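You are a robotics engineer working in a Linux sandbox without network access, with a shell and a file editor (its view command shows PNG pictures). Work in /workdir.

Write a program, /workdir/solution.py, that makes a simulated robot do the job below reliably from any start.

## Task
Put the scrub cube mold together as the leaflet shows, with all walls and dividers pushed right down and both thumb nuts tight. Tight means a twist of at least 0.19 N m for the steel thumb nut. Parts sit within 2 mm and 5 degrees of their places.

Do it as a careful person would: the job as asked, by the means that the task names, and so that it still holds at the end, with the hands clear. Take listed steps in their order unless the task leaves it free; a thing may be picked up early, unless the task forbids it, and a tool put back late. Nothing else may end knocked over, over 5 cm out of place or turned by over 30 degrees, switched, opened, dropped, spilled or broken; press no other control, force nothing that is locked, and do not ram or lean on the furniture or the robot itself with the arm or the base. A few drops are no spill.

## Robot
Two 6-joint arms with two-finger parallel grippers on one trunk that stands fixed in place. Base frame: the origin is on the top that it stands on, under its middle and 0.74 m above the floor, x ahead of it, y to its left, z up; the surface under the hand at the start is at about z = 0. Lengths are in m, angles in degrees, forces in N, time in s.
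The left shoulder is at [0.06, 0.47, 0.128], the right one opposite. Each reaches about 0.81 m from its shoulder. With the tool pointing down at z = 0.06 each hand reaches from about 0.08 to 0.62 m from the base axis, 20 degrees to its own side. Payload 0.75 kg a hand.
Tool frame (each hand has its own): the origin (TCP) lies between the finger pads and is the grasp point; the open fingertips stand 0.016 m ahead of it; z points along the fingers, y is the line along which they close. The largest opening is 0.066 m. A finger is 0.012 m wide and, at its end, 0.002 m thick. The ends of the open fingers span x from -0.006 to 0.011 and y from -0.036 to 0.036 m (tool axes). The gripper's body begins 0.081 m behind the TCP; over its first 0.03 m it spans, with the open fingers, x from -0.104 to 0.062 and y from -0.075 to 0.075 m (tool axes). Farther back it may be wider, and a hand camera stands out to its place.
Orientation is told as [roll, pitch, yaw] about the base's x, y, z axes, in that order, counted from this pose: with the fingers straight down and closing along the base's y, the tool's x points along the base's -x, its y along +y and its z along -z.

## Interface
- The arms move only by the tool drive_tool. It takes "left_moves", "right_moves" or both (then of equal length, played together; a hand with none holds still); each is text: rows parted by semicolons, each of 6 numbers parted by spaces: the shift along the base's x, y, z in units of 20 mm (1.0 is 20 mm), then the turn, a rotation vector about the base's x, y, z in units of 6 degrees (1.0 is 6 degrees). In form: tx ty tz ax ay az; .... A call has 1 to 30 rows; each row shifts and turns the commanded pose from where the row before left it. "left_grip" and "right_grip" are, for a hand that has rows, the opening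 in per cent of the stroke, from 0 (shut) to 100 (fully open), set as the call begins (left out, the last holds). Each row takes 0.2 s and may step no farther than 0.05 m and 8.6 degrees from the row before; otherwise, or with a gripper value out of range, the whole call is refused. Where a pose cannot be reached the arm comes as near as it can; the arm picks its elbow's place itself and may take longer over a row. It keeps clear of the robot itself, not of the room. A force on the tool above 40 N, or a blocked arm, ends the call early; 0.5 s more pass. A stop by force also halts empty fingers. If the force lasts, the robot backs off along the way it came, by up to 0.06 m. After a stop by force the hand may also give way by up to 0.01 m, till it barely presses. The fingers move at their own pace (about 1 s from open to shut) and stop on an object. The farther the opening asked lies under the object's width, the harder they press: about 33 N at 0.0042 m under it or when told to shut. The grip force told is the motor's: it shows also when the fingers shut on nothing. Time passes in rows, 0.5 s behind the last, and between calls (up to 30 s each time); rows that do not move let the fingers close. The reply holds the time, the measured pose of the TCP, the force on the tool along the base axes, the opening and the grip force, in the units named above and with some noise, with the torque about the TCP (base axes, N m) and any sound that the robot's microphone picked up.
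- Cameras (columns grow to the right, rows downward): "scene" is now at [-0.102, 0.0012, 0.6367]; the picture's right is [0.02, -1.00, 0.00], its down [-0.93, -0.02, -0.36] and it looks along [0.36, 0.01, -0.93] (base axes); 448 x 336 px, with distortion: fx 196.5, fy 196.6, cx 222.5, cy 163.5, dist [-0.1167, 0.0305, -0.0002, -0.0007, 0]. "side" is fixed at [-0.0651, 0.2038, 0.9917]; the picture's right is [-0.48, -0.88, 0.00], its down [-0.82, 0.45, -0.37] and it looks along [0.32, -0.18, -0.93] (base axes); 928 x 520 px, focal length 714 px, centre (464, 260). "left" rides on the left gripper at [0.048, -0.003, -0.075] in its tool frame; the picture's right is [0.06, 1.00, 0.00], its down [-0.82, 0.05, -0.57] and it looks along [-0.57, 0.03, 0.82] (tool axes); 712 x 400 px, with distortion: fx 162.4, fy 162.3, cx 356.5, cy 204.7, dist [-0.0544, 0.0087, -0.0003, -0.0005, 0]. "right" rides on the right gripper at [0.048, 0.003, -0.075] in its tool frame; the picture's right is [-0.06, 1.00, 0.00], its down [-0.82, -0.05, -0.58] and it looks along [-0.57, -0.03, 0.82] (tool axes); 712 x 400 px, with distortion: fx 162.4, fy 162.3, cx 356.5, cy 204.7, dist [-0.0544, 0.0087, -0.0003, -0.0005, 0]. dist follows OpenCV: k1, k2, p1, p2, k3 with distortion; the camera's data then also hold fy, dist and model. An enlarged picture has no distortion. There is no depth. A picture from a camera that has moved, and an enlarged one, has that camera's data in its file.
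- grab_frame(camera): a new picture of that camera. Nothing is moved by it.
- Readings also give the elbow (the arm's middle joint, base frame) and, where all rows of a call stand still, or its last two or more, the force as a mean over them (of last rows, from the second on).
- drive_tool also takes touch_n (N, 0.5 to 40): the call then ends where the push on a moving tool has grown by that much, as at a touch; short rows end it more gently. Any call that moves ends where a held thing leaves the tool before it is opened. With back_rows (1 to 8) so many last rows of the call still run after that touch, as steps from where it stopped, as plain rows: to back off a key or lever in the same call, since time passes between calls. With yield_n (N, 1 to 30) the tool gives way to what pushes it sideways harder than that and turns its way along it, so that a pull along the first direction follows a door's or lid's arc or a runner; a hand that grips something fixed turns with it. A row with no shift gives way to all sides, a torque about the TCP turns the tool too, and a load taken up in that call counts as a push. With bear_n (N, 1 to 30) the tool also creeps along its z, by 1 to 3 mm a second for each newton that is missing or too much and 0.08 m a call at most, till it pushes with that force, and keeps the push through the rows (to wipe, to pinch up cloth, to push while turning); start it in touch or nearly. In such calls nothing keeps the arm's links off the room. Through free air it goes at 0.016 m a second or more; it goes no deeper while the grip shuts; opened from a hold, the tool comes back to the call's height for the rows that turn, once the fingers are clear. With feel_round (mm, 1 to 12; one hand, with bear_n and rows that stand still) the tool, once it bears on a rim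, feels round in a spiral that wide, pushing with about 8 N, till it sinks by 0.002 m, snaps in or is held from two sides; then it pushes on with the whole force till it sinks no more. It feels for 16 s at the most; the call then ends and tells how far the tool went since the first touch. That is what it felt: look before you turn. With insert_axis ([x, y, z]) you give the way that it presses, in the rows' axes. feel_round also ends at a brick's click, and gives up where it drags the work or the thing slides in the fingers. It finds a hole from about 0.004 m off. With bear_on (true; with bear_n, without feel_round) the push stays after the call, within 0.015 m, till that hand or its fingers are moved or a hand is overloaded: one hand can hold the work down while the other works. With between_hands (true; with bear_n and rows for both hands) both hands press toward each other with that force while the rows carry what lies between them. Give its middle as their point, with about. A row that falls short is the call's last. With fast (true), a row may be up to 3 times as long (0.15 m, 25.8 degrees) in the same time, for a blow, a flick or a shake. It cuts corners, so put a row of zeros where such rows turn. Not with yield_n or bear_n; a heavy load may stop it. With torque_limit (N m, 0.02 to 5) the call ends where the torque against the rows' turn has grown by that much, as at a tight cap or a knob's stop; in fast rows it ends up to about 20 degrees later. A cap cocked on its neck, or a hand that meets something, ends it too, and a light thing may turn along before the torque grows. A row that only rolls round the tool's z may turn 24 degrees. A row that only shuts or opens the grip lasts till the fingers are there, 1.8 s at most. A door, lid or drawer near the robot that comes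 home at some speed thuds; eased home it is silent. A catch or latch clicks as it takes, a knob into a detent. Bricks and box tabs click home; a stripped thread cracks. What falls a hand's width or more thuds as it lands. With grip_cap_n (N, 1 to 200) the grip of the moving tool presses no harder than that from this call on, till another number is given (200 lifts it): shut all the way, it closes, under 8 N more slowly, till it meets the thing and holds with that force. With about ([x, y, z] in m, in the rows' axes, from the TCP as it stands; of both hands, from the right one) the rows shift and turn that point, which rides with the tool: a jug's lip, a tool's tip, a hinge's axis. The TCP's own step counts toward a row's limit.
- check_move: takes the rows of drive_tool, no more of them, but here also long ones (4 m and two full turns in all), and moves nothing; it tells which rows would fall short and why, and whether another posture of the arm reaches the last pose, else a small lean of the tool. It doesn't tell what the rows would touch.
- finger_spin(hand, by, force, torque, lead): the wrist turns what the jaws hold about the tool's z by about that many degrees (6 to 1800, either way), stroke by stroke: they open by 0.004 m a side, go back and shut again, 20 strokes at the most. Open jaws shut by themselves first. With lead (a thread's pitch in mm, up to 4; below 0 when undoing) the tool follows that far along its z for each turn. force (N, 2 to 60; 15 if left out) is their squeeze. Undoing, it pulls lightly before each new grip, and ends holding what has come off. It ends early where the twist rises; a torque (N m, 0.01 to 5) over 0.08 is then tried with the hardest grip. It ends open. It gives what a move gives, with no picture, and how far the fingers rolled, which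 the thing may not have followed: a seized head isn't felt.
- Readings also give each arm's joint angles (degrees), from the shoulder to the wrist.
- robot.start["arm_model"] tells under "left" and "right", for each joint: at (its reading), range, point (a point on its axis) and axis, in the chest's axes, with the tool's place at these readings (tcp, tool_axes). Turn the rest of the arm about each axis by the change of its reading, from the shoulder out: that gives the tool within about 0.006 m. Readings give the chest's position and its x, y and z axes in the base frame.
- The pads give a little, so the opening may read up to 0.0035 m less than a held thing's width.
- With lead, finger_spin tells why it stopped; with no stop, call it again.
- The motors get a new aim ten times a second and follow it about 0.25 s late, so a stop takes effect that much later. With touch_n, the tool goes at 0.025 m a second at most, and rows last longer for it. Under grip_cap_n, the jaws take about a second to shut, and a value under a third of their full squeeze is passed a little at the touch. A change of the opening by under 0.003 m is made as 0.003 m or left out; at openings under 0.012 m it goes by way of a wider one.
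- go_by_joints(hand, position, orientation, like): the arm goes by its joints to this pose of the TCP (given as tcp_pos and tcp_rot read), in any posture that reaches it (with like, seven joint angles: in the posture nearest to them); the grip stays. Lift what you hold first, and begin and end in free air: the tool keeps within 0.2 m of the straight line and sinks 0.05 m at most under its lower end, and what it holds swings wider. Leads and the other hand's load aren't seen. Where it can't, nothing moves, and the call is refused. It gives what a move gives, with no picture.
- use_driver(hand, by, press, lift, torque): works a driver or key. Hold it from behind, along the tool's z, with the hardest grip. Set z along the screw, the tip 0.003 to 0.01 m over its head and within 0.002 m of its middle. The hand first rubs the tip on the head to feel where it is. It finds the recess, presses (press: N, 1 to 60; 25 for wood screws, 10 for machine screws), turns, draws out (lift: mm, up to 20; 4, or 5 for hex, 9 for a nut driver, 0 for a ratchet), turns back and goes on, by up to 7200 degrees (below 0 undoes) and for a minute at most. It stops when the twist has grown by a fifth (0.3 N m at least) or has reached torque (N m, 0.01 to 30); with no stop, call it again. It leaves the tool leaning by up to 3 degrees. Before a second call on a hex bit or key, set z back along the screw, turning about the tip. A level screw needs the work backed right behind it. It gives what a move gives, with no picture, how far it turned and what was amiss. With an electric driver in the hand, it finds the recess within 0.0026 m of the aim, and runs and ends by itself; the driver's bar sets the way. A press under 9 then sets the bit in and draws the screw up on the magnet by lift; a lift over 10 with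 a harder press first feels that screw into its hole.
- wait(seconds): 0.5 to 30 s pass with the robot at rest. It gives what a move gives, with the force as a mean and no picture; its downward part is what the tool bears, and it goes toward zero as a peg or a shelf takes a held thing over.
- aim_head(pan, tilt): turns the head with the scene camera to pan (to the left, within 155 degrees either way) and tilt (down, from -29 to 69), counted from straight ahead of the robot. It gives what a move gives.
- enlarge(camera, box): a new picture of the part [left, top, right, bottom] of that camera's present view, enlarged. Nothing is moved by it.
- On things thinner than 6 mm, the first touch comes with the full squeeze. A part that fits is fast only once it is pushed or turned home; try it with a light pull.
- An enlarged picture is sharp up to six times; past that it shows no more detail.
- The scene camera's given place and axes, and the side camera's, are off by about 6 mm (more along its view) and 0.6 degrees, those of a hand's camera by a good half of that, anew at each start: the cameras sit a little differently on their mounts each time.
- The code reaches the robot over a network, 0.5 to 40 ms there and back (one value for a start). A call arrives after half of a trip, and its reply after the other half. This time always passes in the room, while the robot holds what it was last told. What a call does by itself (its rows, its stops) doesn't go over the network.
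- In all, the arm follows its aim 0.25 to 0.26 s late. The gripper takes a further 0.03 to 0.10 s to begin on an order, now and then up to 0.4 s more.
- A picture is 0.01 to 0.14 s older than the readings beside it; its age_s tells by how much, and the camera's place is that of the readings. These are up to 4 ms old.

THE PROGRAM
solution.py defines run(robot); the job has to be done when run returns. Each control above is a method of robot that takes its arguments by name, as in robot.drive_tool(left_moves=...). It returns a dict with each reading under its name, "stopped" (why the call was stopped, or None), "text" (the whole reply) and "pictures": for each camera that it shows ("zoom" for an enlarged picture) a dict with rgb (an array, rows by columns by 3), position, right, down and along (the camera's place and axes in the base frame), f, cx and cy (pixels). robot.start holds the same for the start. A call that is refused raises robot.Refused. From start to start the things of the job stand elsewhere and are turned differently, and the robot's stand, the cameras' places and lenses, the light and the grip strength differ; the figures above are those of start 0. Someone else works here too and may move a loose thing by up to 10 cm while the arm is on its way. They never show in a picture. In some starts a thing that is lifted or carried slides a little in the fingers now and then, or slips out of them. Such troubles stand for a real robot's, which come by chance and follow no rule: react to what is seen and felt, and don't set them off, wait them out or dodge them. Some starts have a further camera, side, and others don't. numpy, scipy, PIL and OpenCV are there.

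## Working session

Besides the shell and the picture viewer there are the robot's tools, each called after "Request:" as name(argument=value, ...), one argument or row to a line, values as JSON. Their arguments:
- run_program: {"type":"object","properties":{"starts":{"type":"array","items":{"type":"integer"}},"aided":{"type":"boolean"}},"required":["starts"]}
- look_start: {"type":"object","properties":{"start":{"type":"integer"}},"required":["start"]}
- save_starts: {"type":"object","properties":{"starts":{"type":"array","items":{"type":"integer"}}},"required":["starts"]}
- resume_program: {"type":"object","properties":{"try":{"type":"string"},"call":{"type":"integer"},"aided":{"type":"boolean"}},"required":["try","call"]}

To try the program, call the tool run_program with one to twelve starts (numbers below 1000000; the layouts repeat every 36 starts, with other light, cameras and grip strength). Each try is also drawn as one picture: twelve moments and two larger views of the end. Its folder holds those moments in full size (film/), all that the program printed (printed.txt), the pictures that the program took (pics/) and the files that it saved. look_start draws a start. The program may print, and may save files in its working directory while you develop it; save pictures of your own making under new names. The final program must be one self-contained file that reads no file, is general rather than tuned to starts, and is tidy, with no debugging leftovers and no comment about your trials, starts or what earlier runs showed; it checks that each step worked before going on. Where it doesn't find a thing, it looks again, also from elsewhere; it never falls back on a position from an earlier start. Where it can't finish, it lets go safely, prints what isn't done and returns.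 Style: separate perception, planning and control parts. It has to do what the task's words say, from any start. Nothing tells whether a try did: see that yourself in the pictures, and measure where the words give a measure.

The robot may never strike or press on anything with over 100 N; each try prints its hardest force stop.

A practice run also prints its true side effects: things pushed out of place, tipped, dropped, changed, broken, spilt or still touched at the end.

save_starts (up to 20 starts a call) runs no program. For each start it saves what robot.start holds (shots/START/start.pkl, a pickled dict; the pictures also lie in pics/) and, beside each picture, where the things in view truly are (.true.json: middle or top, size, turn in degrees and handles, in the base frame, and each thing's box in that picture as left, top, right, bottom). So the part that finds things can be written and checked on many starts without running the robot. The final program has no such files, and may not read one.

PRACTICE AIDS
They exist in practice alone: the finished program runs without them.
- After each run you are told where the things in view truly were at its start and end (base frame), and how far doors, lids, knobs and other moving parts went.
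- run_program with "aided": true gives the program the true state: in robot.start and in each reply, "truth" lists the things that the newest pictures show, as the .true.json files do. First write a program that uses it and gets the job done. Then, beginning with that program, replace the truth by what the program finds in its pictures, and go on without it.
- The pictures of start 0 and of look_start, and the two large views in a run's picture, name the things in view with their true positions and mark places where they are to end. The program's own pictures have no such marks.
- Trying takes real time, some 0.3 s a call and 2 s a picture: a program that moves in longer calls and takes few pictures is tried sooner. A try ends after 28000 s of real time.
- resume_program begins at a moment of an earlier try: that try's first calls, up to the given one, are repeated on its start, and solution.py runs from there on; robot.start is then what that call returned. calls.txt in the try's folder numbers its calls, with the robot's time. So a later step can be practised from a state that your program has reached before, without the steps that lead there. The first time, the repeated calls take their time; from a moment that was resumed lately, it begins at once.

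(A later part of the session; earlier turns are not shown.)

```bash
cd /workdir; cat src/70_skills.py src/90_main.py
```

```text
# ======================================================================
# Control: taking, lowering and tightening
# ======================================================================

TIGHT = 0.19
CLEAR = 0.099          # the studs and all that is built stay under this height


class Trouble(Exception):
    """A move did not work out."""


class Handler:
    """Takes a part with one arm and one grip, and lets it go again."""

    def __init__(self, arm, other, kit, part, grip):
        self.arm, self.other, self.kit, self.part, self.grip = arm, other, kit, part, grip
        self.width = pinched_width(part.shape, grip)
        self.origin = part.pose

    def go(self, *goals, **options):
        stopped = self.arm.go(*goals, **options)
        if stopped:
            raise Trouble(stopped)

    def line_up(self, goal):
        for _ in range(4):
            self.go(goal, pace=0.005, free=True)
            miss = self.arm.miss(goal)
            if norm(miss[:3] * [1, 1, 0.5]) < 0.8 * MM and norm(miss[3:]) < 0.5 * DEG:
                return

    def rise(self):
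        """Straight up till the hand and its load are above everything."""
        arm = self.arm
        lift = CLEAR - (arm.load() if arm.part else arm.body()).corners()[:, 2].min()
        if lift > 0.004:
            self.go(shifted(arm.hand, Z * lift), pace=0.02)

    def surroundings(self):
        return self.kit.bodies(but=[self.part]) + [self.arm.body(), self.other.body()]

    def short_of_grip(self, distance):
        return self.part.pose @ self.grip @ pose(-Z * distance)

    def find_part(self, shift_mm, turn_deg, view=None):
        part = self.part
        self.kit.settle(part)
        level = part.pose[2, 2] > np.cos(3 * DEG)
        doubts = ([shift_mm, shift_mm, 1], [1.2, 0.5, turn_deg]) if level else (shift_mm, 1.5 * turn_deg)
        if not measure_part([view or close_view(self.arm, part, 2.5 * shift_mm * MM)], part, self.surroundings(), *doubts):
            raise Trouble(f"the {part.shape.name} is not where it was")

    def approach(self):
        """Looks at the part from close by; tells whether it is the way round that the grip was chosen for."""
        arm, above = self.arm, self.short_of_grip(0.07)
        above[2, 3] = max(above[2, 3], CLEAR + 0.02)
        arm.tried_grips.append(self.short_of_grip(0))
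        self.rise()
        arm.swing_to(above)
        arm.set_fingers(min(self.width + 0.02, arm.STROKE))
        view = close_view(arm, self.part, 0.01)
        if is_other_way_round([view], self.part, self.surroundings()):
            return False
        self.find_part(3, 2, view)
        return True

    def pinches_part(self):
        return max(self.width - 0.0045, 0.0004) < self.arm.opening < self.width + 0.002

    def holds_part(self):
        return self.arm.part is not None and self.pinches_part()

    def take(self):
        arm = self.arm
        self.go(self.short_of_grip(0.028), pace=0.02)
        self.find_part(1.5, 1)
        for _ in range(4):
            self.go(self.short_of_grip(0), pace=0.007, free=True)
            self.find_part(1, 1)
            miss = norm(arm.miss(self.short_of_grip(0))[:3])
            if miss < 1.5 * MM:
                break
        if miss > 6 * MM:
            raise Trouble(f"the hand does not get to the {self.part.shape.name}")
        arm.set_fingers(0)
        if not self.pinches_part():
            raise Trouble(f"the fingers did not close on the {self.part.shape.name}")
        arm.part, self.origin = self.part, self.part.pose
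        arm.hold = arm.steady_hold = squared(inverse(arm.hand) @ self.part.pose)

    def check_hold(self, views):
        if not (self.pinches_part() and measure_hold(self.arm, self.kit, views)):
            raise Trouble(f"the {self.part.shape.name} is not seen in the fingers")

    def lift(self):
        self.go(shifted(self.arm.hand, Z * 0.02), pace=0.008)
        self.rise()
        self.check_hold([wide_view(self.arm)])

    def bring(self, goal):
        """Carries the part to a pose over everything, keeping it as level as it was on the way."""
        arm = self.arm
        self.rise()
        start = arm.load().pose
        swing = turn(Z * (heading(goal[:3, 0]) - heading(start[:3, 0])))
        over = pose([*goal[:2, 3], max(goal[2, 3], start[2, 3])], swing @ start[:3, :3])
        self.go(over @ inverse(arm.hold), pose(over[:3, 3], goal[:3, :3]) @ inverse(arm.hold), pace=0.02)
        self.go(goal @ inverse(arm.hold), pace=0.008)

    def put_back(self):
        """Sets the part down where it stood. If it has swivelled in the fingers, the ground sets it straight."""
        straight = inverse(self.grip)
        on_pad = apply(inverse(self.arm.hold), PAD)
        hand = self.origin @ inverse(shifted(straight, PAD - apply(straight, on_pad)))
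        self.bring(hand @ self.arm.hold)

    def open_fingers(self):
        self.arm.follow([self.arm.joints] * 2, opening=max(self.width + 0.016, self.arm.opening))
        self.arm.part = None

    def let_go(self, distance=0.03):
        self.open_fingers()
        self.go(self.arm.hand @ pose(-Z * distance), pace=0.012)


class Fitter(Handler):
    """Puts a part on its seat, while the other hand's camera and the head's watch."""

    def __init__(self, move, other, kit, survey):
        super().__init__(move.arm, other, kit, move.part, move.grip)
        self.move, self.step, self.watchers = move, move.step, [other, survey]

    def side_views(self):
        return side_views(self.watchers, [self.arm.body(), self.other.body()], self.kit, self.part)

    def look(self):
        """Measures the mold and the held part. A hand sees a thin part only edge on, so the watchers help."""
        arm, view = self.arm, wide_view(self.arm)
        if arm.part:
            arm.load()
        if not measure_mold(arm, self.kit, view):
            raise Trouble("the mold is not where it was")
        if arm.part:
            self.check_hold([view] + (self.side_views() if self.part.shape.thin else []))
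        return view

    def foot(self):
        """The middle of the part's underside, as a frame of the part."""
        return pose(-Z * self.part.shape.size[2] / 2)

    def offset(self):
        """How far the part's underside is from its seat, in the seat's axes."""
        seat = seat_of(self.move, self.kit) @ self.foot()
        return step_between(np.eye(4), inverse(seat) @ self.part.pose @ self.foot())

    def end_heights(self):
        offset = self.offset()
        return offset[2] + np.array([1, -1]) * offset[4] * self.part.shape.size[0] / 2

    def over_seat(self, height, x=0.0, y=0.0, dip=0.0):
        """The hand's pose that holds the part at a height over its seat; the end by the camera hangs lower by dip."""
        hold = self.arm.hold
        if -hold[2, 2] < np.cos(41 * DEG):
            raise Trouble(f"the {self.part.shape.name} has swivelled in the fingers")
        aim = pose((x, y, height), turn(Y * np.sign(hold[0, 0]) * dip / (self.part.shape.size[0] / 2)))
        return seat_of(self.move, self.kit) @ self.foot() @ aim @ inverse(hold @ self.foot())

    def has_entered(self):
        return self.step.has_entered(self.arm.load() if self.arm.part else self.part, self.kit.base.pose @ self.move.seat)

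    def carry(self):
        self.lift()
        self.rise()
        self.go(self.over_seat(CLEAR - (seat_of(self.move, self.kit) @ self.foot())[2, 3]), pace=0.03)
        self.look()
        self.go(self.over_seat(self.step.entry + 0.008), pace=0.012)

    def wiggle_down(self, high, low, swings, dip=0.0):
        """Sinks the part while swinging it to and fro, so that it finds its way in."""
        phases = np.linspace(0, 2 * np.pi * swings, 8 * swings + 1)
        spots = zip(np.linspace(high, low, len(phases)), MM * np.sin(phases / 2), 2 * MM * np.sin(phases))
        self.go(*(self.over_seat(*spot, dip) for spot in spots), pace=0.02)

    def enter_grooves(self):
        """One end after the other."""
        entry, dip = self.step.entry, 1.4 * MM
        self.line_up(self.over_seat(entry + 6 * MM, dip=dip))
        self.line_up(self.over_seat(entry + 3 * MM, dip=dip))
        self.wiggle_down(entry + dip, entry - 5 * MM, 4, dip)

    def sink(self, height, gap, stalls):
        """A step down from a height that is gap above the next ledge. A caught part is eased and wiggled."""
        if stalls:
            self.line_up(self.over_seat(height + 2 * MM))
            self.wiggle_down(height, height - min(3 + 0.7 * stalls, 6.5) * MM, 2)
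        elif gap > 0.009:
            self.go(self.over_seat(height - min(gap - 2 * MM, 0.005 + self.width / 3)), pace=0.004)
        else:
            ledge = height - max(gap, 0)
            self.line_up(self.over_seat(ledge + 1.5 * MM))
            self.go(self.over_seat(ledge - 3 * MM), pace=0.003)

    def lower(self):
        """Lets the part down step by step, with a look after each."""
        step, stalls, lowest = self.step, 0, np.inf
        for _ in range(45):
            self.look()
            ends = self.end_heights()
            height = ends.mean()
            stalls = 0 if height < lowest - MM else stalls + 1
            lowest = lowest if stalls else height
            if ends.max() - step.ledges[-1] < 1.2 * MM or height - step.ledges[-1] < min(0.7 * stalls, 2.5) * MM:
                return
            outside = step.in_grooves and ends.max() > step.entry - 2 * MM
            binds = step.in_grooves and not outside and abs(self.offset()[4]) > 5 * DEG
            if binds or stalls > 6:
                break
            if outside:
                self.enter_grooves()
            else:
                gaps = height - step.ledges
                self.sink(height, gaps[gaps > -1.2 * MM].min(initial=gaps[-1]), stalls)
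        raise Trouble(f"the {self.part.shape.name} does not go in")

    def fasten(self):
        """Presses the part home, then eases off."""
        self.go(self.over_seat(-0.007), pace=0.004)
        self.go(self.over_seat(-0.001), pace=0.01)

    def inspect(self, tolerance):
        """Looks at the mold from above and from the sides, and counts the part as placed if it is right down."""
        arm, kit, part = self.arm, self.kit, self.part
        self.go(pose(kit.base.centre + Z * 0.14 - 0.03 * arm.hand[:3, 0], arm.hand[:3, :3]), opening=arm.STROKE)
        part.pose = seat_of(self.move, kit)
        view = self.look()
        part.pose = seat_of(self.move, kit)
        seen = measure_part([view] + self.side_views(), part, self.surroundings(), [0.5, 0.5, 1.5], [0.7, 1, 0.3])
        if not seen or self.end_heights().max() > tolerance or norm(self.offset()[:2]) > 2 * MM:
            raise Trouble(f"the {part.shape.name} is not right down")
        kit.place(part, self.move.seat)
        measure_play(arm, kit, view)


class NutFitter(Fitter):
    """Puts a nut on its stud and screws it tight."""

    def nut_height(self):
        """How far the nut is above its seat."""
        view = self.look()
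        self.part.pose = shifted(seat_of(self.move, self.kit), Z * self.offset()[2])
        if not measure_part([view], self.part, self.surroundings(), [0.3, 0.3, 1], [1, 1, 0]):
            raise Trouble("the thumb nut is not seen on its stud")
        return self.offset()[2]

    def regrip(self, pad, room):
        """Takes the nut afresh at that point of the hand, with room for the wrist to turn it."""
        arm = self.arm
        self.open_fingers()
        arm.roll_wrist(min(max(arm.wrist_room(1) - room, 12 * DEG - arm.wrist_room(-1)), 0))
        self.nut_height()
        top = apply(self.part.pose, self.step.grip_points[0])
        self.line_up(pinch(top, self.step.grip_depth, heading(-arm.hand[:3, 0]), 0, pad))
        arm.set_fingers(0)
        if not self.pinches_part():
            raise Trouble("the fingers did not close on the thumb nut")

    def run_down(self):
        """Runs the nut down its stud by whole turns of the wrist, till it resists."""
        arm = self.arm
        for _ in range(14):
            self.regrip(NUT_IN_HAND, 2 * np.pi)
            self.go(shifted(arm.hand, -Z * MM))
            pace = (23 if self.offset()[2] > 3.2 * MM else 12) * DEG
            if arm.roll_wrist(arm.wrist_room(1) - 12 * DEG, pace, torque_limit=0.11):
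                return
        raise Trouble("the thumb nut does not run down")

    def twist_tight(self):
        """Twists on by small steps till the torque is well over tight, whatever friction adds to its reading."""
        arm, twists = self.arm, [0]
        self.regrip(PAD, 60 * DEG)
        start, pivot = arm.hand, self.part.centre
        for angle in np.arange(2.5, 30, 1.2) * DEG:
            self.go(motion(np.r_[0, 0, 0, -Z * angle], pivot) @ start)
            twists.append(arm.torque[2])
            if np.mean(twists[-2:]) > TIGHT + 0.1:
                return True
        return np.mean(twists[-6:]) > TIGHT + 0.04

    def fasten(self):
        for _ in range(3):
            self.run_down()
            if self.twist_tight() and self.nut_height() < 1.5 * MM:
                return
        raise Trouble("the thumb nut does not get tight")


# ======================================================================
# The job
# ======================================================================

class Job:
    """Works through the leaflet; after each trouble it clears the hands, looks afresh and goes on."""
    SPARE_ATTEMPTS = 7

    def __init__(self, robot):
        self.troubles = (Trouble, robot.Refused)
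        self.arms = [Arm(robot, "left"), Arm(robot, "right")]
        self.survey, self.kit, self.handlers = Survey(robot), None, []

    def rest_pose(self, arm):
        """Out of the other arm's way and of the head's sight, with the hand's camera toward the mold."""
        middle = self.kit.base.centre[1] if self.kit else 0.1
        return downward((0.35, middle + arm.sign * 0.46, 0.22), -arm.sign * 95 * DEG)

    def park(self, arm):
        if norm(arm.miss(self.rest_pose(arm))[:3]) > 0.03:
            if arm.hand[2, 3] < CLEAR + 0.02:
                arm.go(shifted(arm.hand, Z * (CLEAR + 0.04 - arm.hand[2, 3])))
            arm.swing_to(self.rest_pose(arm))
            arm.set_fingers(arm.STROKE)

    def calibrate(self, arm):
        """Shows the hand's camera its own fingers, then the base from several sides."""
        def hover(x, y, z, yaw):
            arm.swing_to(downward(self.kit.base.centre + [x, y * arm.sign, z], yaw * arm.sign * DEG))
            arm.set_fingers(0.04)

        for height in (0.12, 0.09, 0.16):
            hover(0, 0.04, height, -90)
            if measure_fingers(arm):
                break
        for _ in range(3):
            for spot in ((0, 0.1, 0.18, -90), (-0.04, 0.05, 0.13, 0), (0, 0.02, 0.13, 70), (0.02, 0.05, 0.13, -160)):
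                hover(*spot)
                measure_hand(arm, self.kit)
            self.park(arm)
            if len(arm.calibration.sightings) >= 4:
                return
            self.find_mold()
        raise Trouble(f"the {arm.side} hand's camera does not find the base")

    def find_mold(self):
        if not self.survey.find_mold(self.kit):
            raise Trouble("the mold is not to be seen")

    def prepare(self):
        for arm in self.arms:
            self.park(arm)
        self.kit = self.survey.find_kit()
        if not self.kit:
            raise Trouble("the mold's base is not to be seen")
        for step in STEPS:
            self.survey.find_parts(self.kit, step.shape, len(step.places))
        for arm in self.arms:
            self.calibrate(arm)

    def hand_over(self, giver, taker, meeting):
        """The giver holds a fallen part out with its top toward the taker, who sets it upright."""
        giver.lift()
        giver.bring(meeting)
        giver.check_hold([wide_view(giver.arm)])
        if not taker.approach():
            raise Trouble(f"the {giver.part.shape.name} is the other way round")
        taker.take()
        taker.origin = flat_pose(*giver.origin[:2, 3], BOARD.size[2] + taker.part.shape.size[2] / 2,
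                                 heading(giver.origin[:3, 0]))
        giver.let_go(0.08)
        self.park(giver.arm)
        taker.bring(flat_pose(*meeting[:3, 3], heading(meeting[:3, 0])))

    def insert(self, fitter):
        """Carries and lowers the part; while it stays in the hand, that is tried again after a look from the head."""
        for last in (False, False, True):
            try:
                if not fitter.has_entered():
                    fitter.carry()
                return fitter.lower()
            except Trouble as trouble:
                if last or fitter.has_entered() or not fitter.holds_part():
                    raise
                print(f"Trying again: {trouble}.")
            fitter.rise()
            aside = self.kit.base.centre + [-0.03, 0.27 * fitter.arm.sign, 0.17]
            fitter.go(pose(aside, fitter.arm.hand[:3, :3]))
            self.find_mold()

    def make(self, move):
        other = self.arms[move.arm is self.arms[0]]
        fitter = (NutFitter if move.part.shape is NUT else Fitter)(move, other, self.kit, self.survey)
        picker = Handler(other, move.arm, self.kit, move.part, move.offer.grip) if move.offer else fitter
        self.handlers, pressed_before = [fitter, picker], fitter.has_entered()
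        self.park(picker.other)
        if not picker.approach():
            return
        picker.take()
        if move.offer:
            self.hand_over(picker, fitter, move.offer.meeting)
        self.insert(fitter)
        fitter.fasten()
        fitter.let_go()
        fitter.inspect((2 if pressed_before else 1.3) * MM)

    def clear_hands(self):
        """Leaves a part that has entered where it is, sets any other back, and parks both arms."""
        while self.handlers:
            handler = self.handlers.pop(0)
            if norm(handler.arm.miss(self.rest_pose(handler.arm))[:3]) < 0.03:
                continue
            for _ in range(3):
                with contextlib.suppress(*self.troubles):
                    if handler.holds_part() and not (isinstance(handler, Fitter) and handler.has_entered()):
                        handler.put_back()
                    break
            with contextlib.suppress(*self.troubles):
                handler.let_go(0.05)
            self.park(handler.arm)
        for arm in self.arms:
            self.park(arm)

    def look_afresh(self, step):
        self.find_mold()
        free = step.free_places(self.kit)
        hints = [part.pose for part in self.kit.loose if part.shape is step.shape]
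        hints += [shifted(self.kit.base.pose @ place, Z * height) for place in free for height in {0, *step.ledges}]
        self.survey.find_parts(self.kit, step.shape, len(free), hints)

    def do_step(self, step):
        attempts = len(step.places) + self.SPARE_ATTEMPTS
        while step.free_places(self.kit):
            attempts -= 1
            if attempts < 0:
                raise Trouble(f"a {step.shape.name} could not be put in")
            try:
                move = next_move(self.arms, self.kit, step)
                if not move:
                    raise Trouble(f"no {step.shape.name} is in sight and in reach")
                self.make(move)
            except self.troubles as trouble:
                print(f"Looking afresh: {trouble}.")
                self.clear_hands()
                self.look_afresh(step)

    def missing(self):
        counts = [(len(step.free_places(self.kit) if self.kit else step.places), step.shape.name) for step in STEPS]
        return ", ".join(f"{count} x {name}" for count, name in counts if count)


def run(robot):
    job = Job(robot)
    try:
        job.prepare()
        for step in STEPS:
            job.do_step(step)
        print("The mold is put together: walls and dividers are right down and both nuts are tight.")
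    except job.troubles as trouble:
        print(f"Stopped, as {trouble}. Not done: {job.missing()}.")
    for arm in job.arms:
        job.park(arm)
```

```bash
cd /workdir; cat src/45_plan.py src/50_arm.py
```

```text
# ======================================================================
# Planning: the leaflet's steps, and how each part is taken
# ======================================================================

class Step:
    """A step of the leaflet, in mm: the part's places on the base, the heights above them
    at which it can catch on something, and where it is pinched."""

    def __init__(self, shape, places, height, ledges, grip_at, grip_depth):
        self.shape, self.ledges = shape, np.array(ledges) * MM
        self.entry = self.ledges[0]
        self.places = [flat_pose(x * MM, y * MM, height * MM, yaw * DEG) for x, y, yaw in places]
        self.grip_points, self.grip_depth = [X * x * MM + Z * shape.size[2] / 2 for x in grip_at], grip_depth * MM
        self.in_grooves = shape not in (LONG_WALL, NUT)

    def free_places(self, kit):
        return [place for place in self.places
                if not any(np.allclose(place[:3, 3], seat[:3, 3]) for seat in kit.placed.values())]

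    def has_entered(self, part, seat):
        """Whether the part is on its stud or in its grooves, on the way down to the seat."""
        offset = inverse(seat) @ part.pose
        in_line = offset[2, 2] > np.cos(12 * DEG) and (self.shape is NUT or offset[0, 0] > np.cos(12 * DEG))
        higher_end = offset[2, 3] + abs(offset[2, 0]) * self.shape.size[0] / 2
        return in_line and norm(offset[:2, 3]) < 5 * MM and higher_end < self.entry - 3 * MM


STEPS = [
    Step(LONG_WALL, [(0, 63, 0), (0, -63, 180)], 35.5, (52.5, 40, 4, 0), [17.5], 16),
    Step(SHORT_WALL, [(74.5, 0, -90), (-74.5, 0, 90)], 37.5, (36, 0), [0, -35, 35], 16),
    Step(NUT, [(17.5, 66, 0), (-17.5, -66, 0)], 63.5, (12.5, 5.5), [0], 6),
    Step(LONG_DIVIDER, [(0, 17.5, 0), (0, -17.5, 0)], 41.5, (36, 0), [-13, 13], 15),
    Step(SHORT_DIVIDER, [(35, 0, 90), (0, 0, 90), (-35, 0, 90)], 41.5, (36, 22, 0), [0], 15),
]
HAND_OUTLINE = np.array([(-125, 22, -110), (-125, -22, -110), (-102, 22, -83), (-102, -22, -83), (62, 0, -75),
                         *itertools.product((-30, 30), (-77, 77), [-76])]) * MM
FINGER_SECTIONS = np.array([(16, 2, -2, 9), (12, 3, -3, 10), (0, 9, -8, 12), (-20, 17, -16, 16)]) * MM
FULL_REACH = 0.597
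NUT_IN_HAND = np.array([1.0, 0, 13.5]) * MM      # on the pads, and close to the wrist's axis
HANDS_APART = 0.039                              # along a part that both hands hold


def same_looks(shape):
    """The turns about its upright axis that leave a part as it was."""
    count = {NUT: 12, LONG_DIVIDER: 2, SHORT_DIVIDER: 2}.get(shape, 1)
    return [flat_pose(0, 0, 0, 2 * np.pi * k / count) for k in range(count)]


def quarters_fallen(part):
    """By how many quarter turns about its length the part's z would come to point most nearly up."""
    return round(np.arctan2(-part.pose[2, 1], part.pose[2, 2]) / (np.pi / 2))


def resting_turn(part):
    return pose(rotation=turn(X * quarters_fallen(part) * np.pi / 2))


def pinch(point, depth, yaw, lean=0.0, pad=PAD):
    """The pose of a hand whose pads reach that deep past a point on a part's top."""
    return downward(point, yaw) @ pose(rotation=turn(Y * lean)) @ pose(Z * depth - pad)


def pinches(point, depth, narrow=False):
    """Poses of the hand, with their costs, whose tapering fingers pass a part's top evenly about the point.
    Leaning lengthens the reach; in a narrow place the fingers then have to pinch less deep."""
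    for yaw, lean in itertools.product((0, np.pi), range(-35, 31, 5)):
        less = narrow * max(abs(lean + 5) - 25, 0) * 0.4 * MM
        hand = pinch(point - X * np.cos(yaw) * 1.3 * MM, depth - less, yaw, lean * DEG)
        yield hand, (lean / (14 if lean > 0 else 10)) ** 2


def grips(step, point):
    """Poses of the hand in the part's frame by which it can be put in, with their costs."""
    if step.shape is NUT:
        return [(pinch(point, step.grip_depth, yaw * DEG, 0, NUT_IN_HAND), 0) for yaw in range(0, 360, 15)]
    off_centre = max(abs(point[0]) - 0.02, 0) / 0.005
    narrow = step.shape is SHORT_DIVIDER or off_centre > 0
    return [(grip, cost + off_centre) for grip, cost in pinches(point, step.grip_depth, narrow)]


def pinched_width(shape, grip):
    return shape.size[np.argmax(np.abs(grip[:3, 1]))]


def posture_cost(arm, kit, hand, outline=HAND_OUTLINE):
    """How awkward a pose of the hand is: arm stretched, joints near their ends, hand near the leaflet
    or so near the arm's own foot that the robot holds it back."""
    stretch = arm.stretch(hand)
    if stretch > FULL_REACH:
        return np.inf
    joints = arm.joints_for(hand)
    room = np.minimum(joints - arm.chain.limits[:, 0], arm.chain.limits[:, 1] - joints).min()
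    if room < 4 * DEG or norm(step_between(arm.calibration.hand(joints), hand)) > 1e-3:
        return np.inf
    _, y, z = apply(inverse(kit.board.pose) @ hand, outline).T
    near_leaflet = (y - BOARD.size[1] / 2 - 0.4 * z).max()
    x, y, z = (apply(arm.chain.forward(joints)[0], outline) - arm.chain.points[1]).T
    near_foot = (np.interp(z, [-0.028, 0.007], [0.137, 0.09]) - np.hypot(x, y)).max()
    excess = np.maximum([stretch - 0.555, near_leaflet, near_foot], 0) / [0.018, 0.005, 0.004]
    return excess @ excess + (10 * DEG / room) ** 2


def taking_cost(arm, kit, part, grip):
    """How awkward it is to take the part where it is, with what would be in the open hand's way
    and how like the grip is to those that have been tried there."""
    hand, half = part.pose @ grip, pinched_width(part.shape, grip) / 2 + 0.01
    fingers = [(x, side * (half + thick), z) for side in (1, -1) for z, thick, back, front in FINGER_SECTIONS
               for x in np.linspace(back, front, 3)]
    outline = np.r_[fingers, HAND_OUTLINE]
    depths = np.max([body.depths(apply(hand, outline)) for body in [kit.board, *kit.bodies(but=[part])]], axis=0)
    hits = np.clip(depths / MM + 1, 0, 5).sum() / 2
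    changes = [step_between(hand, tried) / np.repeat([0.02, 25 * DEG], 3) for tried in arm.tried_grips]
    repeats = sum(4 * np.exp(-change @ change) for change in changes)
    return posture_cost(arm, kit, shifted(hand, Z * 0.012), outline) + hits + repeats


class Offer:
    """How one arm takes up a fallen part, and the pose in which it holds it out to the other arm."""

    def __init__(self, grip=None, meeting=None, cost=np.inf):
        self.grip, self.meeting, self.cost = grip, meeting, cost


def giving_grips(part, x, side):
    """Grips from above on a fallen part, with their costs, that do not lean away from that side.
    A shallow one serves where something lies beside the part."""
    resting = resting_turn(part)
    height = np.abs(resting[:3, 2]) @ part.shape.size
    for most, extra in ((0.016, 0), (0.001, 4)):
        for grip, cost in pinches(X * x + Z * height / 2, np.clip(height - 4 * MM, 0, most)):
            if side * grip[0, 2] < 0.01 and abs(grip[0, 2]) < 25 * min(height, most):
                yield resting @ grip, cost + extra


def best_offer(giver, kit, part, free_point, side):
    """The giver pinches the part to one side of the point that it leaves free."""
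    quarters, best, x = abs(quarters_fallen(part)), Offer(), free_point[0] + side * HANDS_APART
    if abs(x) > part.shape.size[0] / 2 - 0.012:
        return best
    tipped = pose((0.26, 0, 0.09 + 0.05 * quarters), turn(X * giver.sign * quarters * np.pi / 4))
    for meeting in (tipped, tipped @ flat_pose(0, 0, 0, np.pi)):
        if (meeting @ resting_turn(part))[1, 2] * giver.sign > 0.5:
            for grip, cost in giving_grips(part, x, side):
                cost += taking_cost(giver, kit, part, grip) + posture_cost(giver, kit, meeting @ grip)
                best = Offer(grip, meeting, cost) if cost < best.cost else best
    return best


def takings(arm, other, kit, step, part):
    """The ways in which the arm can come to hold the part: grip, cost and the other arm's offer if one is needed."""
    for point in step.grip_points:
        if not quarters_fallen(part):
            yield from ((grip, cost + taking_cost(arm, kit, part, grip), None) for grip, cost in grips(step, point))
            continue
        for side in (1, -1):
            offer = best_offer(other, kit, part, point, side)
            for grip, cost in grips(step, point):
                if offer.cost < np.inf and side * grip[0, 2] > -0.01:
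                    yield grip, cost + offer.cost + posture_cost(arm, kit, offer.meeting @ grip), offer


class Move:
    """Which arm takes which part, how, and to which seat."""

    def __init__(self, step, part, seat, arm=None, grip=None, offer=None, cost=np.inf):
        self.step, self.part, self.seat = step, part, seat
        self.arm, self.grip, self.offer, self.cost = arm, grip, offer, cost


def best_moves(arms, kit, step, part):
    """The easiest move of the part to each of the free places."""
    ways = [(arm, *way) for arm, other in (arms, arms[::-1]) for way in takings(arm, other, kit, step, part)]
    for place in step.free_places(kit):
        best = Move(step, part, place)
        seats = [place @ spin for spin in same_looks(step.shape)]
        entered = [seat for seat in seats if step.has_entered(part, kit.base.pose @ seat)]
        for (arm, grip, cost, offer), seat in itertools.product(sorted(ways, key=lambda way: way[2]), entered or seats):
            if cost < best.cost:
                cost += posture_cost(arm, kit, shifted(kit.base.pose @ seat @ grip, Z * (step.entry + 0.016)))
                best = Move(step, part, seat, arm, grip, offer, cost) if cost < best.cost else best
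        best.cost -= 500 * bool(entered)
        yield best


def next_move(arms, kit, step):
    """The first move of the easiest way to share out the step's loose parts. What lies on the mold goes first,
    and walls go first to the outer places, which only one arm reaches."""
    def rank(move):
        outward = 0 if step.shape.thin else abs((kit.base.pose @ move.seat)[1, 3])
        return move.cost - 200 * kit.base.covers(move.part.centre, 0.02) - 50 * outward

    moves = [list(best_moves(arms, kit, step, part)) for part in kit.loose if part.shape is step.shape]
    shares = ([options[place] for options, place in zip(moves, order)]
              for order in itertools.permutations(range(len(step.free_places(kit)))))
    share = min(shares, key=lambda chosen: sum(min(move.cost, 1e3) for move in chosen))
    return min((move for move in share if move.arm), key=rank, default=None)


def seat_of(move, kit):
    """Where the part belongs now: parts in grooves follow the walls that take their ends."""
    seat = kit.base.pose @ move.seat
    if not move.step.in_grooves:
        return seat
    half, shifts = move.part.shape.size[0] / 2, []
    walls = [part for part in kit.placed if part.shape in (LONG_WALL, SHORT_WALL)]
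    for end in apply(seat, [-X * half, X * half]):
        in_wall = {wall: apply(inverse(kit.base.pose @ kit.placed[wall]), end) for wall in walls
                   if abs(wall.pose[:3, 0] @ seat[:3, 0]) < 0.5}
        wall = min(in_wall, key=lambda candidate: abs(in_wall[candidate][1]))
        shifts.append((apply(wall.pose, in_wall[wall]) - end) @ seat[:3, :3])
    return seat @ flat_pose(*np.mean(shifts, axis=0)[:2], 0, (shifts[1][1] - shifts[0][1]) / (2 * half))


# ======================================================================
# Control: the arms
# ======================================================================

class Chain:
    """An arm's six joints as the robot's own model gives them."""
    USED = [0, 1, 3, 4, 5, 6]

    def __init__(self, model, chest):
        self.zero = np.radians(model["at"])[self.USED]
        self.limits = np.radians(model["range"])[self.USED]
        self.points = np.array(model["point"])[self.USED] + chest
        self.axes = unit(np.array(model["axis"])[self.USED])
        self.tool = pose(np.add(model["tcp"], chest), turn(turn_vector(np.transpose(model["tool_axes"]))))

    def forward(self, joints):
        """The tool's pose and its rate of change with each joint."""
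        frame, points, axes = np.eye(4), [], []
        for point, axis, angle in zip(self.points, self.axes, joints - self.zero):
            points.append(apply(frame, point))
            axes.append(frame[:3, :3] @ axis)
            frame = frame @ motion(np.r_[0, 0, 0, axis * angle], point)
        tool = frame @ self.tool
        return tool, np.c_[np.cross(axes, tool[:3, 3] - points), axes].T

    def solve(self, goal, joints):
        for _ in range(60):
            tool, rates = self.forward(joints)
            change = np.linalg.solve(rates.T @ rates + 1e-6 * np.eye(6), rates.T @ step_between(tool, goal))
            joints = joints + change * min(1, 0.5 / max(norm(change), 1e-9))
            if norm(change) < 1e-6:
                break
        return wrap(joints)


class Lead:
    """How far the motors' aims must lead: the joints sag under the arm's weight and rub against a change."""
    FRICTION = np.array([0.16, 0.39, 0.29, 0.18, 0.24, 0.22]) * DEG

    def __init__(self):
        self.learnt = np.zeros((2, 6))      # what has been lacking hereabouts: in any case, and in the sense of a change

    @staticmethod
    def cases(change):
        return np.array([np.ones(6), np.tanh(change / (0.05 * DEG))])

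    def aim(self, joints, change):
        upper_arm, forearm = np.sin(joints[1]), np.sin(joints[1] + joints[2])
        sag = np.array([0, 0.8 * upper_arm + 0.77 * forearm, 0.46 * forearm, 0, 0, 0]) * DEG
        return joints + ((self.learnt + [-sag, self.FRICTION + 0.32 * np.abs(sag)]) * self.cases(change)).sum(0)

    def learn(self, change, miss):
        self.learnt = np.clip(self.learnt + 0.3 * self.cases(change) * miss, -1.5 * self.FRICTION, 1.5 * self.FRICTION)

    def forget(self, change):
        self.learnt *= np.exp(-(change / (6 * DEG)) ** 2)


class Calibration:
    """Where the hand truly is for given joint readings, learnt from what its camera sees."""
    JOINTS = np.array([1.5, 1.2, 1.2, 3, 2.5, 3]) * DEG
    WRIST, STAND = spread(0.8, 0.4), spread([7, 7, 3], [0.3, 0.3, 0.8])
    UNEXPLAINED = spread(0.4, 0.12)

    def __init__(self, chain):
        self.chain, self.state, self.sightings = chain, np.zeros(18), []
        self.covariance = np.eye(18)

    def frames(self):
        wrist = stepped(np.eye(4), self.WRIST @ self.state[6:12])
        return motion(self.STAND @ self.state[12:], self.chain.tool[:3, 3]), wrist

    def model(self, joints):
        stand, wrist = self.frames()
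        tool, rates = self.chain.forward(joints + self.JOINTS * self.state[:6])
        lever = np.eye(6)
        lever[:3, 3:] = np.cross(np.eye(3), tool[:3, 3] - self.chain.tool[:3, 3]).T
        turned = np.kron(np.eye(2), tool[:3, :3])
        return stand @ tool @ wrist, np.c_[rates * self.JOINTS, turned @ self.WRIST, lever @ self.STAND]

    def hand(self, joints):
        return self.model(joints)[0]

    def tool_for(self, hand):
        stand, wrist = self.frames()
        return inverse(stand) @ hand @ inverse(wrist)

    def joints_for(self, hand, near):
        return wrap(self.chain.solve(self.tool_for(hand), near) - self.JOINTS * self.state[:6])

    def doubt(self, joints):
        rates = self.model(joints)[1]
        return np.linalg.cholesky(rates @ self.covariance @ rates.T + 6 * self.UNEXPLAINED ** 2)

    def learn(self, joints, hand, covariance):
        whiten = np.linalg.inv(np.linalg.cholesky(4 * covariance + self.UNEXPLAINED ** 2))
        self.sightings.append((joints, hand, whiten))
        for _ in range(2):
            normal, right = np.eye(18), -self.state
            for at, seen, weight in self.sightings:
                expected, rates = self.model(at)
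                miss, rates = weight @ step_between(expected, seen), weight @ rates
                trust = 1 / (1 + miss @ miss / 40) if len(self.sightings) > 4 else 1
                normal, right = normal + trust * rates.T @ rates, right + trust * rates.T @ miss
            self.covariance = np.linalg.inv(normal)
            self.state = self.state + self.covariance @ right


class Arm:
    """One arm. Its poses are those of the fingers in the room, not the motors' readings."""
    STROKE = 0.066
    ROW_UNITS = np.r_[[0.02] * 3, [6 * DEG] * 3]

    def __init__(self, robot, side):
        self.robot, self.side, self.sign = robot, side, 1 if side == "left" else -1
        self.chain = Chain(robot.start["arm_model"][side], robot.start["chest position"])
        self.calibration, self.lead = Calibration(self.chain), Lead()
        self.take_readings(robot.start)
        self.lens = robot.start["pictures"].get(side) or robot.grab_frame(camera=side)["pictures"][side]
        self.told_mount = self.mount = inverse(self.reading) @ camera_pose(self.lens)
        self.command = self.reading
        self.tried_grips = []
        self.part = None
        self.hold = self.steady_hold = None      # the part's pose in the hand: as last seen, and since it last slid

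    def take_readings(self, reply):
        angles = Rotation.from_euler("xyz", reply[self.side + "_tcp_rot"], degrees=True).as_matrix()
        self.joints = np.radians(reply[self.side + "_joint angles"])[Chain.USED]
        self.set_reading(pose(reply[self.side + "_tcp_pos"], angles @ DOWNWARD))
        self.opening = reply[self.side + "_width"]
        self.force = np.array(reply[self.side + "_ft_force"])
        self.torque = np.array(reply[self.side + "_ft_torque"])

    def set_reading(self, reading):
        self.reading, self.joints = reading, self.chain.solve(reading, self.joints)

    def call(self, control, **arguments):
        reply = getattr(self.robot, control)(**arguments)
        self.take_readings(reply)
        return reply

    @property
    def hand(self):
        return self.calibration.hand(self.joints)

    def body(self):
        return Body(hand_shape(self.opening), self.hand)

    def load(self):
        self.part.pose = self.hand @ self.hold
        return self.part

    def wrist_from_shoulder(self, hand):
        return apply(hand @ inverse(self.chain.tool), self.chain.points[4]) - self.chain.points[1]

    def stretch(self, hand):
        return norm(self.wrist_from_shoulder(self.calibration.tool_for(hand)))

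    def within_reach(self, hand):
        """The pose, drawn toward the shoulder as far as the arm's length asks."""
        wrist = self.wrist_from_shoulder(self.calibration.tool_for(hand))
        excess = norm(wrist[:2]) - np.sqrt(FULL_REACH ** 2 - wrist[2] ** 2)
        return shifted(hand, -unit(wrist * [1, 1, 0]) * max(excess, 0))

    def joints_for(self, hand):
        """The joint readings for a pose, in the posture that the arm had at the start."""
        swing = wrap(heading(self.wrist_from_shoulder(hand)) - heading(self.wrist_from_shoulder(self.chain.tool)))
        near = self.chain.zero + np.eye(6)[0] * swing * self.chain.axes[0, 2]
        tool, rates = self.chain.forward(near)
        left_over = tool[:3, :3].T @ hand[:3, :3]
        roll = np.arctan2(left_over[1, 0] - left_over[0, 1], left_over[0, 0] + left_over[1, 1])
        near[5] += roll * rates[3:, 5] @ tool[:3, 2]
        return self.calibration.joints_for(hand, near)

    def picture(self, points, most=5.0):
        view = enlarged(self.robot, self.side, self.lens, apply(inverse(self.hand @ self.mount), points), most)
        self.set_reading(view.pose @ inverse(self.told_mount))
        view.pose = self.hand @ self.mount
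        return view

    def drive(self, rows, opening=None, **options):
        """Plays the rows; returns why they were stopped, or None."""
        if opening is not None:
            options[self.side + "_grip"] = float(np.clip(100 * opening / self.STROKE, 0, 100))
        for chunk in np.array_split(np.array(rows, float), -(-len(rows) // 30)):
            text = "; ".join(" ".join(f"{number:.5f}" for number in row / self.ROW_UNITS) for row in chunk)
            stopped = self.call("drive_tool", **{self.side + "_moves": text}, **options)["stopped"]
            if stopped:
                self.command = self.reading
                self.swing(self.joints)
                return stopped
            for row in chunk:
                self.command = stepped(self.command, row)
        return None

    def follow(self, path, **options):
        """Takes the joints through the path, a row for each of its points."""
        changes = np.diff([self.joints, *path], axis=0)
        self.lead.forget(changes.sum(0))
        aims = [self.command] + [self.chain.forward(joints)[0] for joints in map(self.lead.aim, path, changes)]
        rows = []
        for row in map(step_between, aims, aims[1:]):
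            count = int(max(norm(row[:3]) / 0.049, norm(row[3:]) / (8.5 * DEG))) + 1
            rows += [row / count] * count
        return self.drive(rows, **options)

    def straight_path(self, start, end, pace):
        """Joints that take the hand along a straight line, turning the way round that the wrist allows."""
        a, b = (self.chain.forward(joints)[0] for joints in (start, end))
        turns = [self.chain.forward(joints)[0] for joints in np.linspace(start, end, 5)]
        angle = sum(norm(step[3:]) for step in map(step_between, turns, turns[1:]))
        count = int(max(norm(b[:3, 3] - a[:3, 3]) / pace, angle / (7 * DEG))) + 1
        return [self.chain.solve(pose(position, self.chain.forward(joints)[0][:3, :3]), joints) for position, joints
                in zip(np.linspace(a[:3, 3], b[:3, 3], count + 1)[1:], np.linspace(start, end, count + 1)[1:])]

    def go(self, *goals, pace=0.025, free=False, **options):
        """Goes through the goals in straight lines, by pace a row. What a free move misses by is learnt."""
        stops = [self.joints] + [self.joints_for(self.within_reach(goal)) for goal in goals]
        stopped = self.follow([joints for start, end in zip(stops, stops[1:])
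                               for joints in self.straight_path(start, end, pace)], **options)
        if free and not stopped:
            self.lead.learn(stops[-1] - stops[-2], stops[-1] - self.joints)
        return stopped

    def miss(self, goal):
        return step_between(self.hand, goal)

    def swing(self, joints):
        """Has the robot take the joints there itself, which also sets its commanded pose afresh."""
        self.lead.forget(joints - self.joints)
        aim = self.chain.forward(self.lead.aim(joints, joints - self.joints))[0]
        angles = Rotation.from_matrix(aim[:3, :3] @ DOWNWARD).as_euler("xyz", degrees=True)
        try:
            reply = self.call("go_by_joints", hand=self.side, position=aim[:3, 3].tolist(),
                              orientation=angles.tolist(), like=np.insert(np.degrees(joints), 2, 0).tolist())
        except self.robot.Refused:
            return False
        self.command = self.reading if reply["stopped"] else aim
        return not reply["stopped"]

    def swing_to(self, goal):
        """A long way through free air with an empty hand."""
        if not self.swing(self.joints_for(self.within_reach(goal))):
            self.go(goal)

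    def roll_wrist(self, angle, pace=23 * DEG, **options):
        """Turns the hand about its own axis; positive is the way that drives a screw home."""
        count = max(1, int(np.ceil(abs(angle) / pace)))
        return self.drive([np.r_[0, 0, 0, self.command[:3, 2] * angle / count]] * count, **options)

    def wrist_room(self, sense):
        """How far the wrist can still roll in that sense."""
        joint_sense = sense * np.sign(self.chain.axes[5] @ self.chain.tool[:3, 2])
        return float(np.max(joint_sense * (self.chain.limits[5] - self.joints[5])))

    def rest(self, seconds=0.5):
        self.call("wait", seconds=seconds)

    def set_fingers(self, opening, **options):
        self.drive(np.zeros((1, 6)), opening, **options)
```

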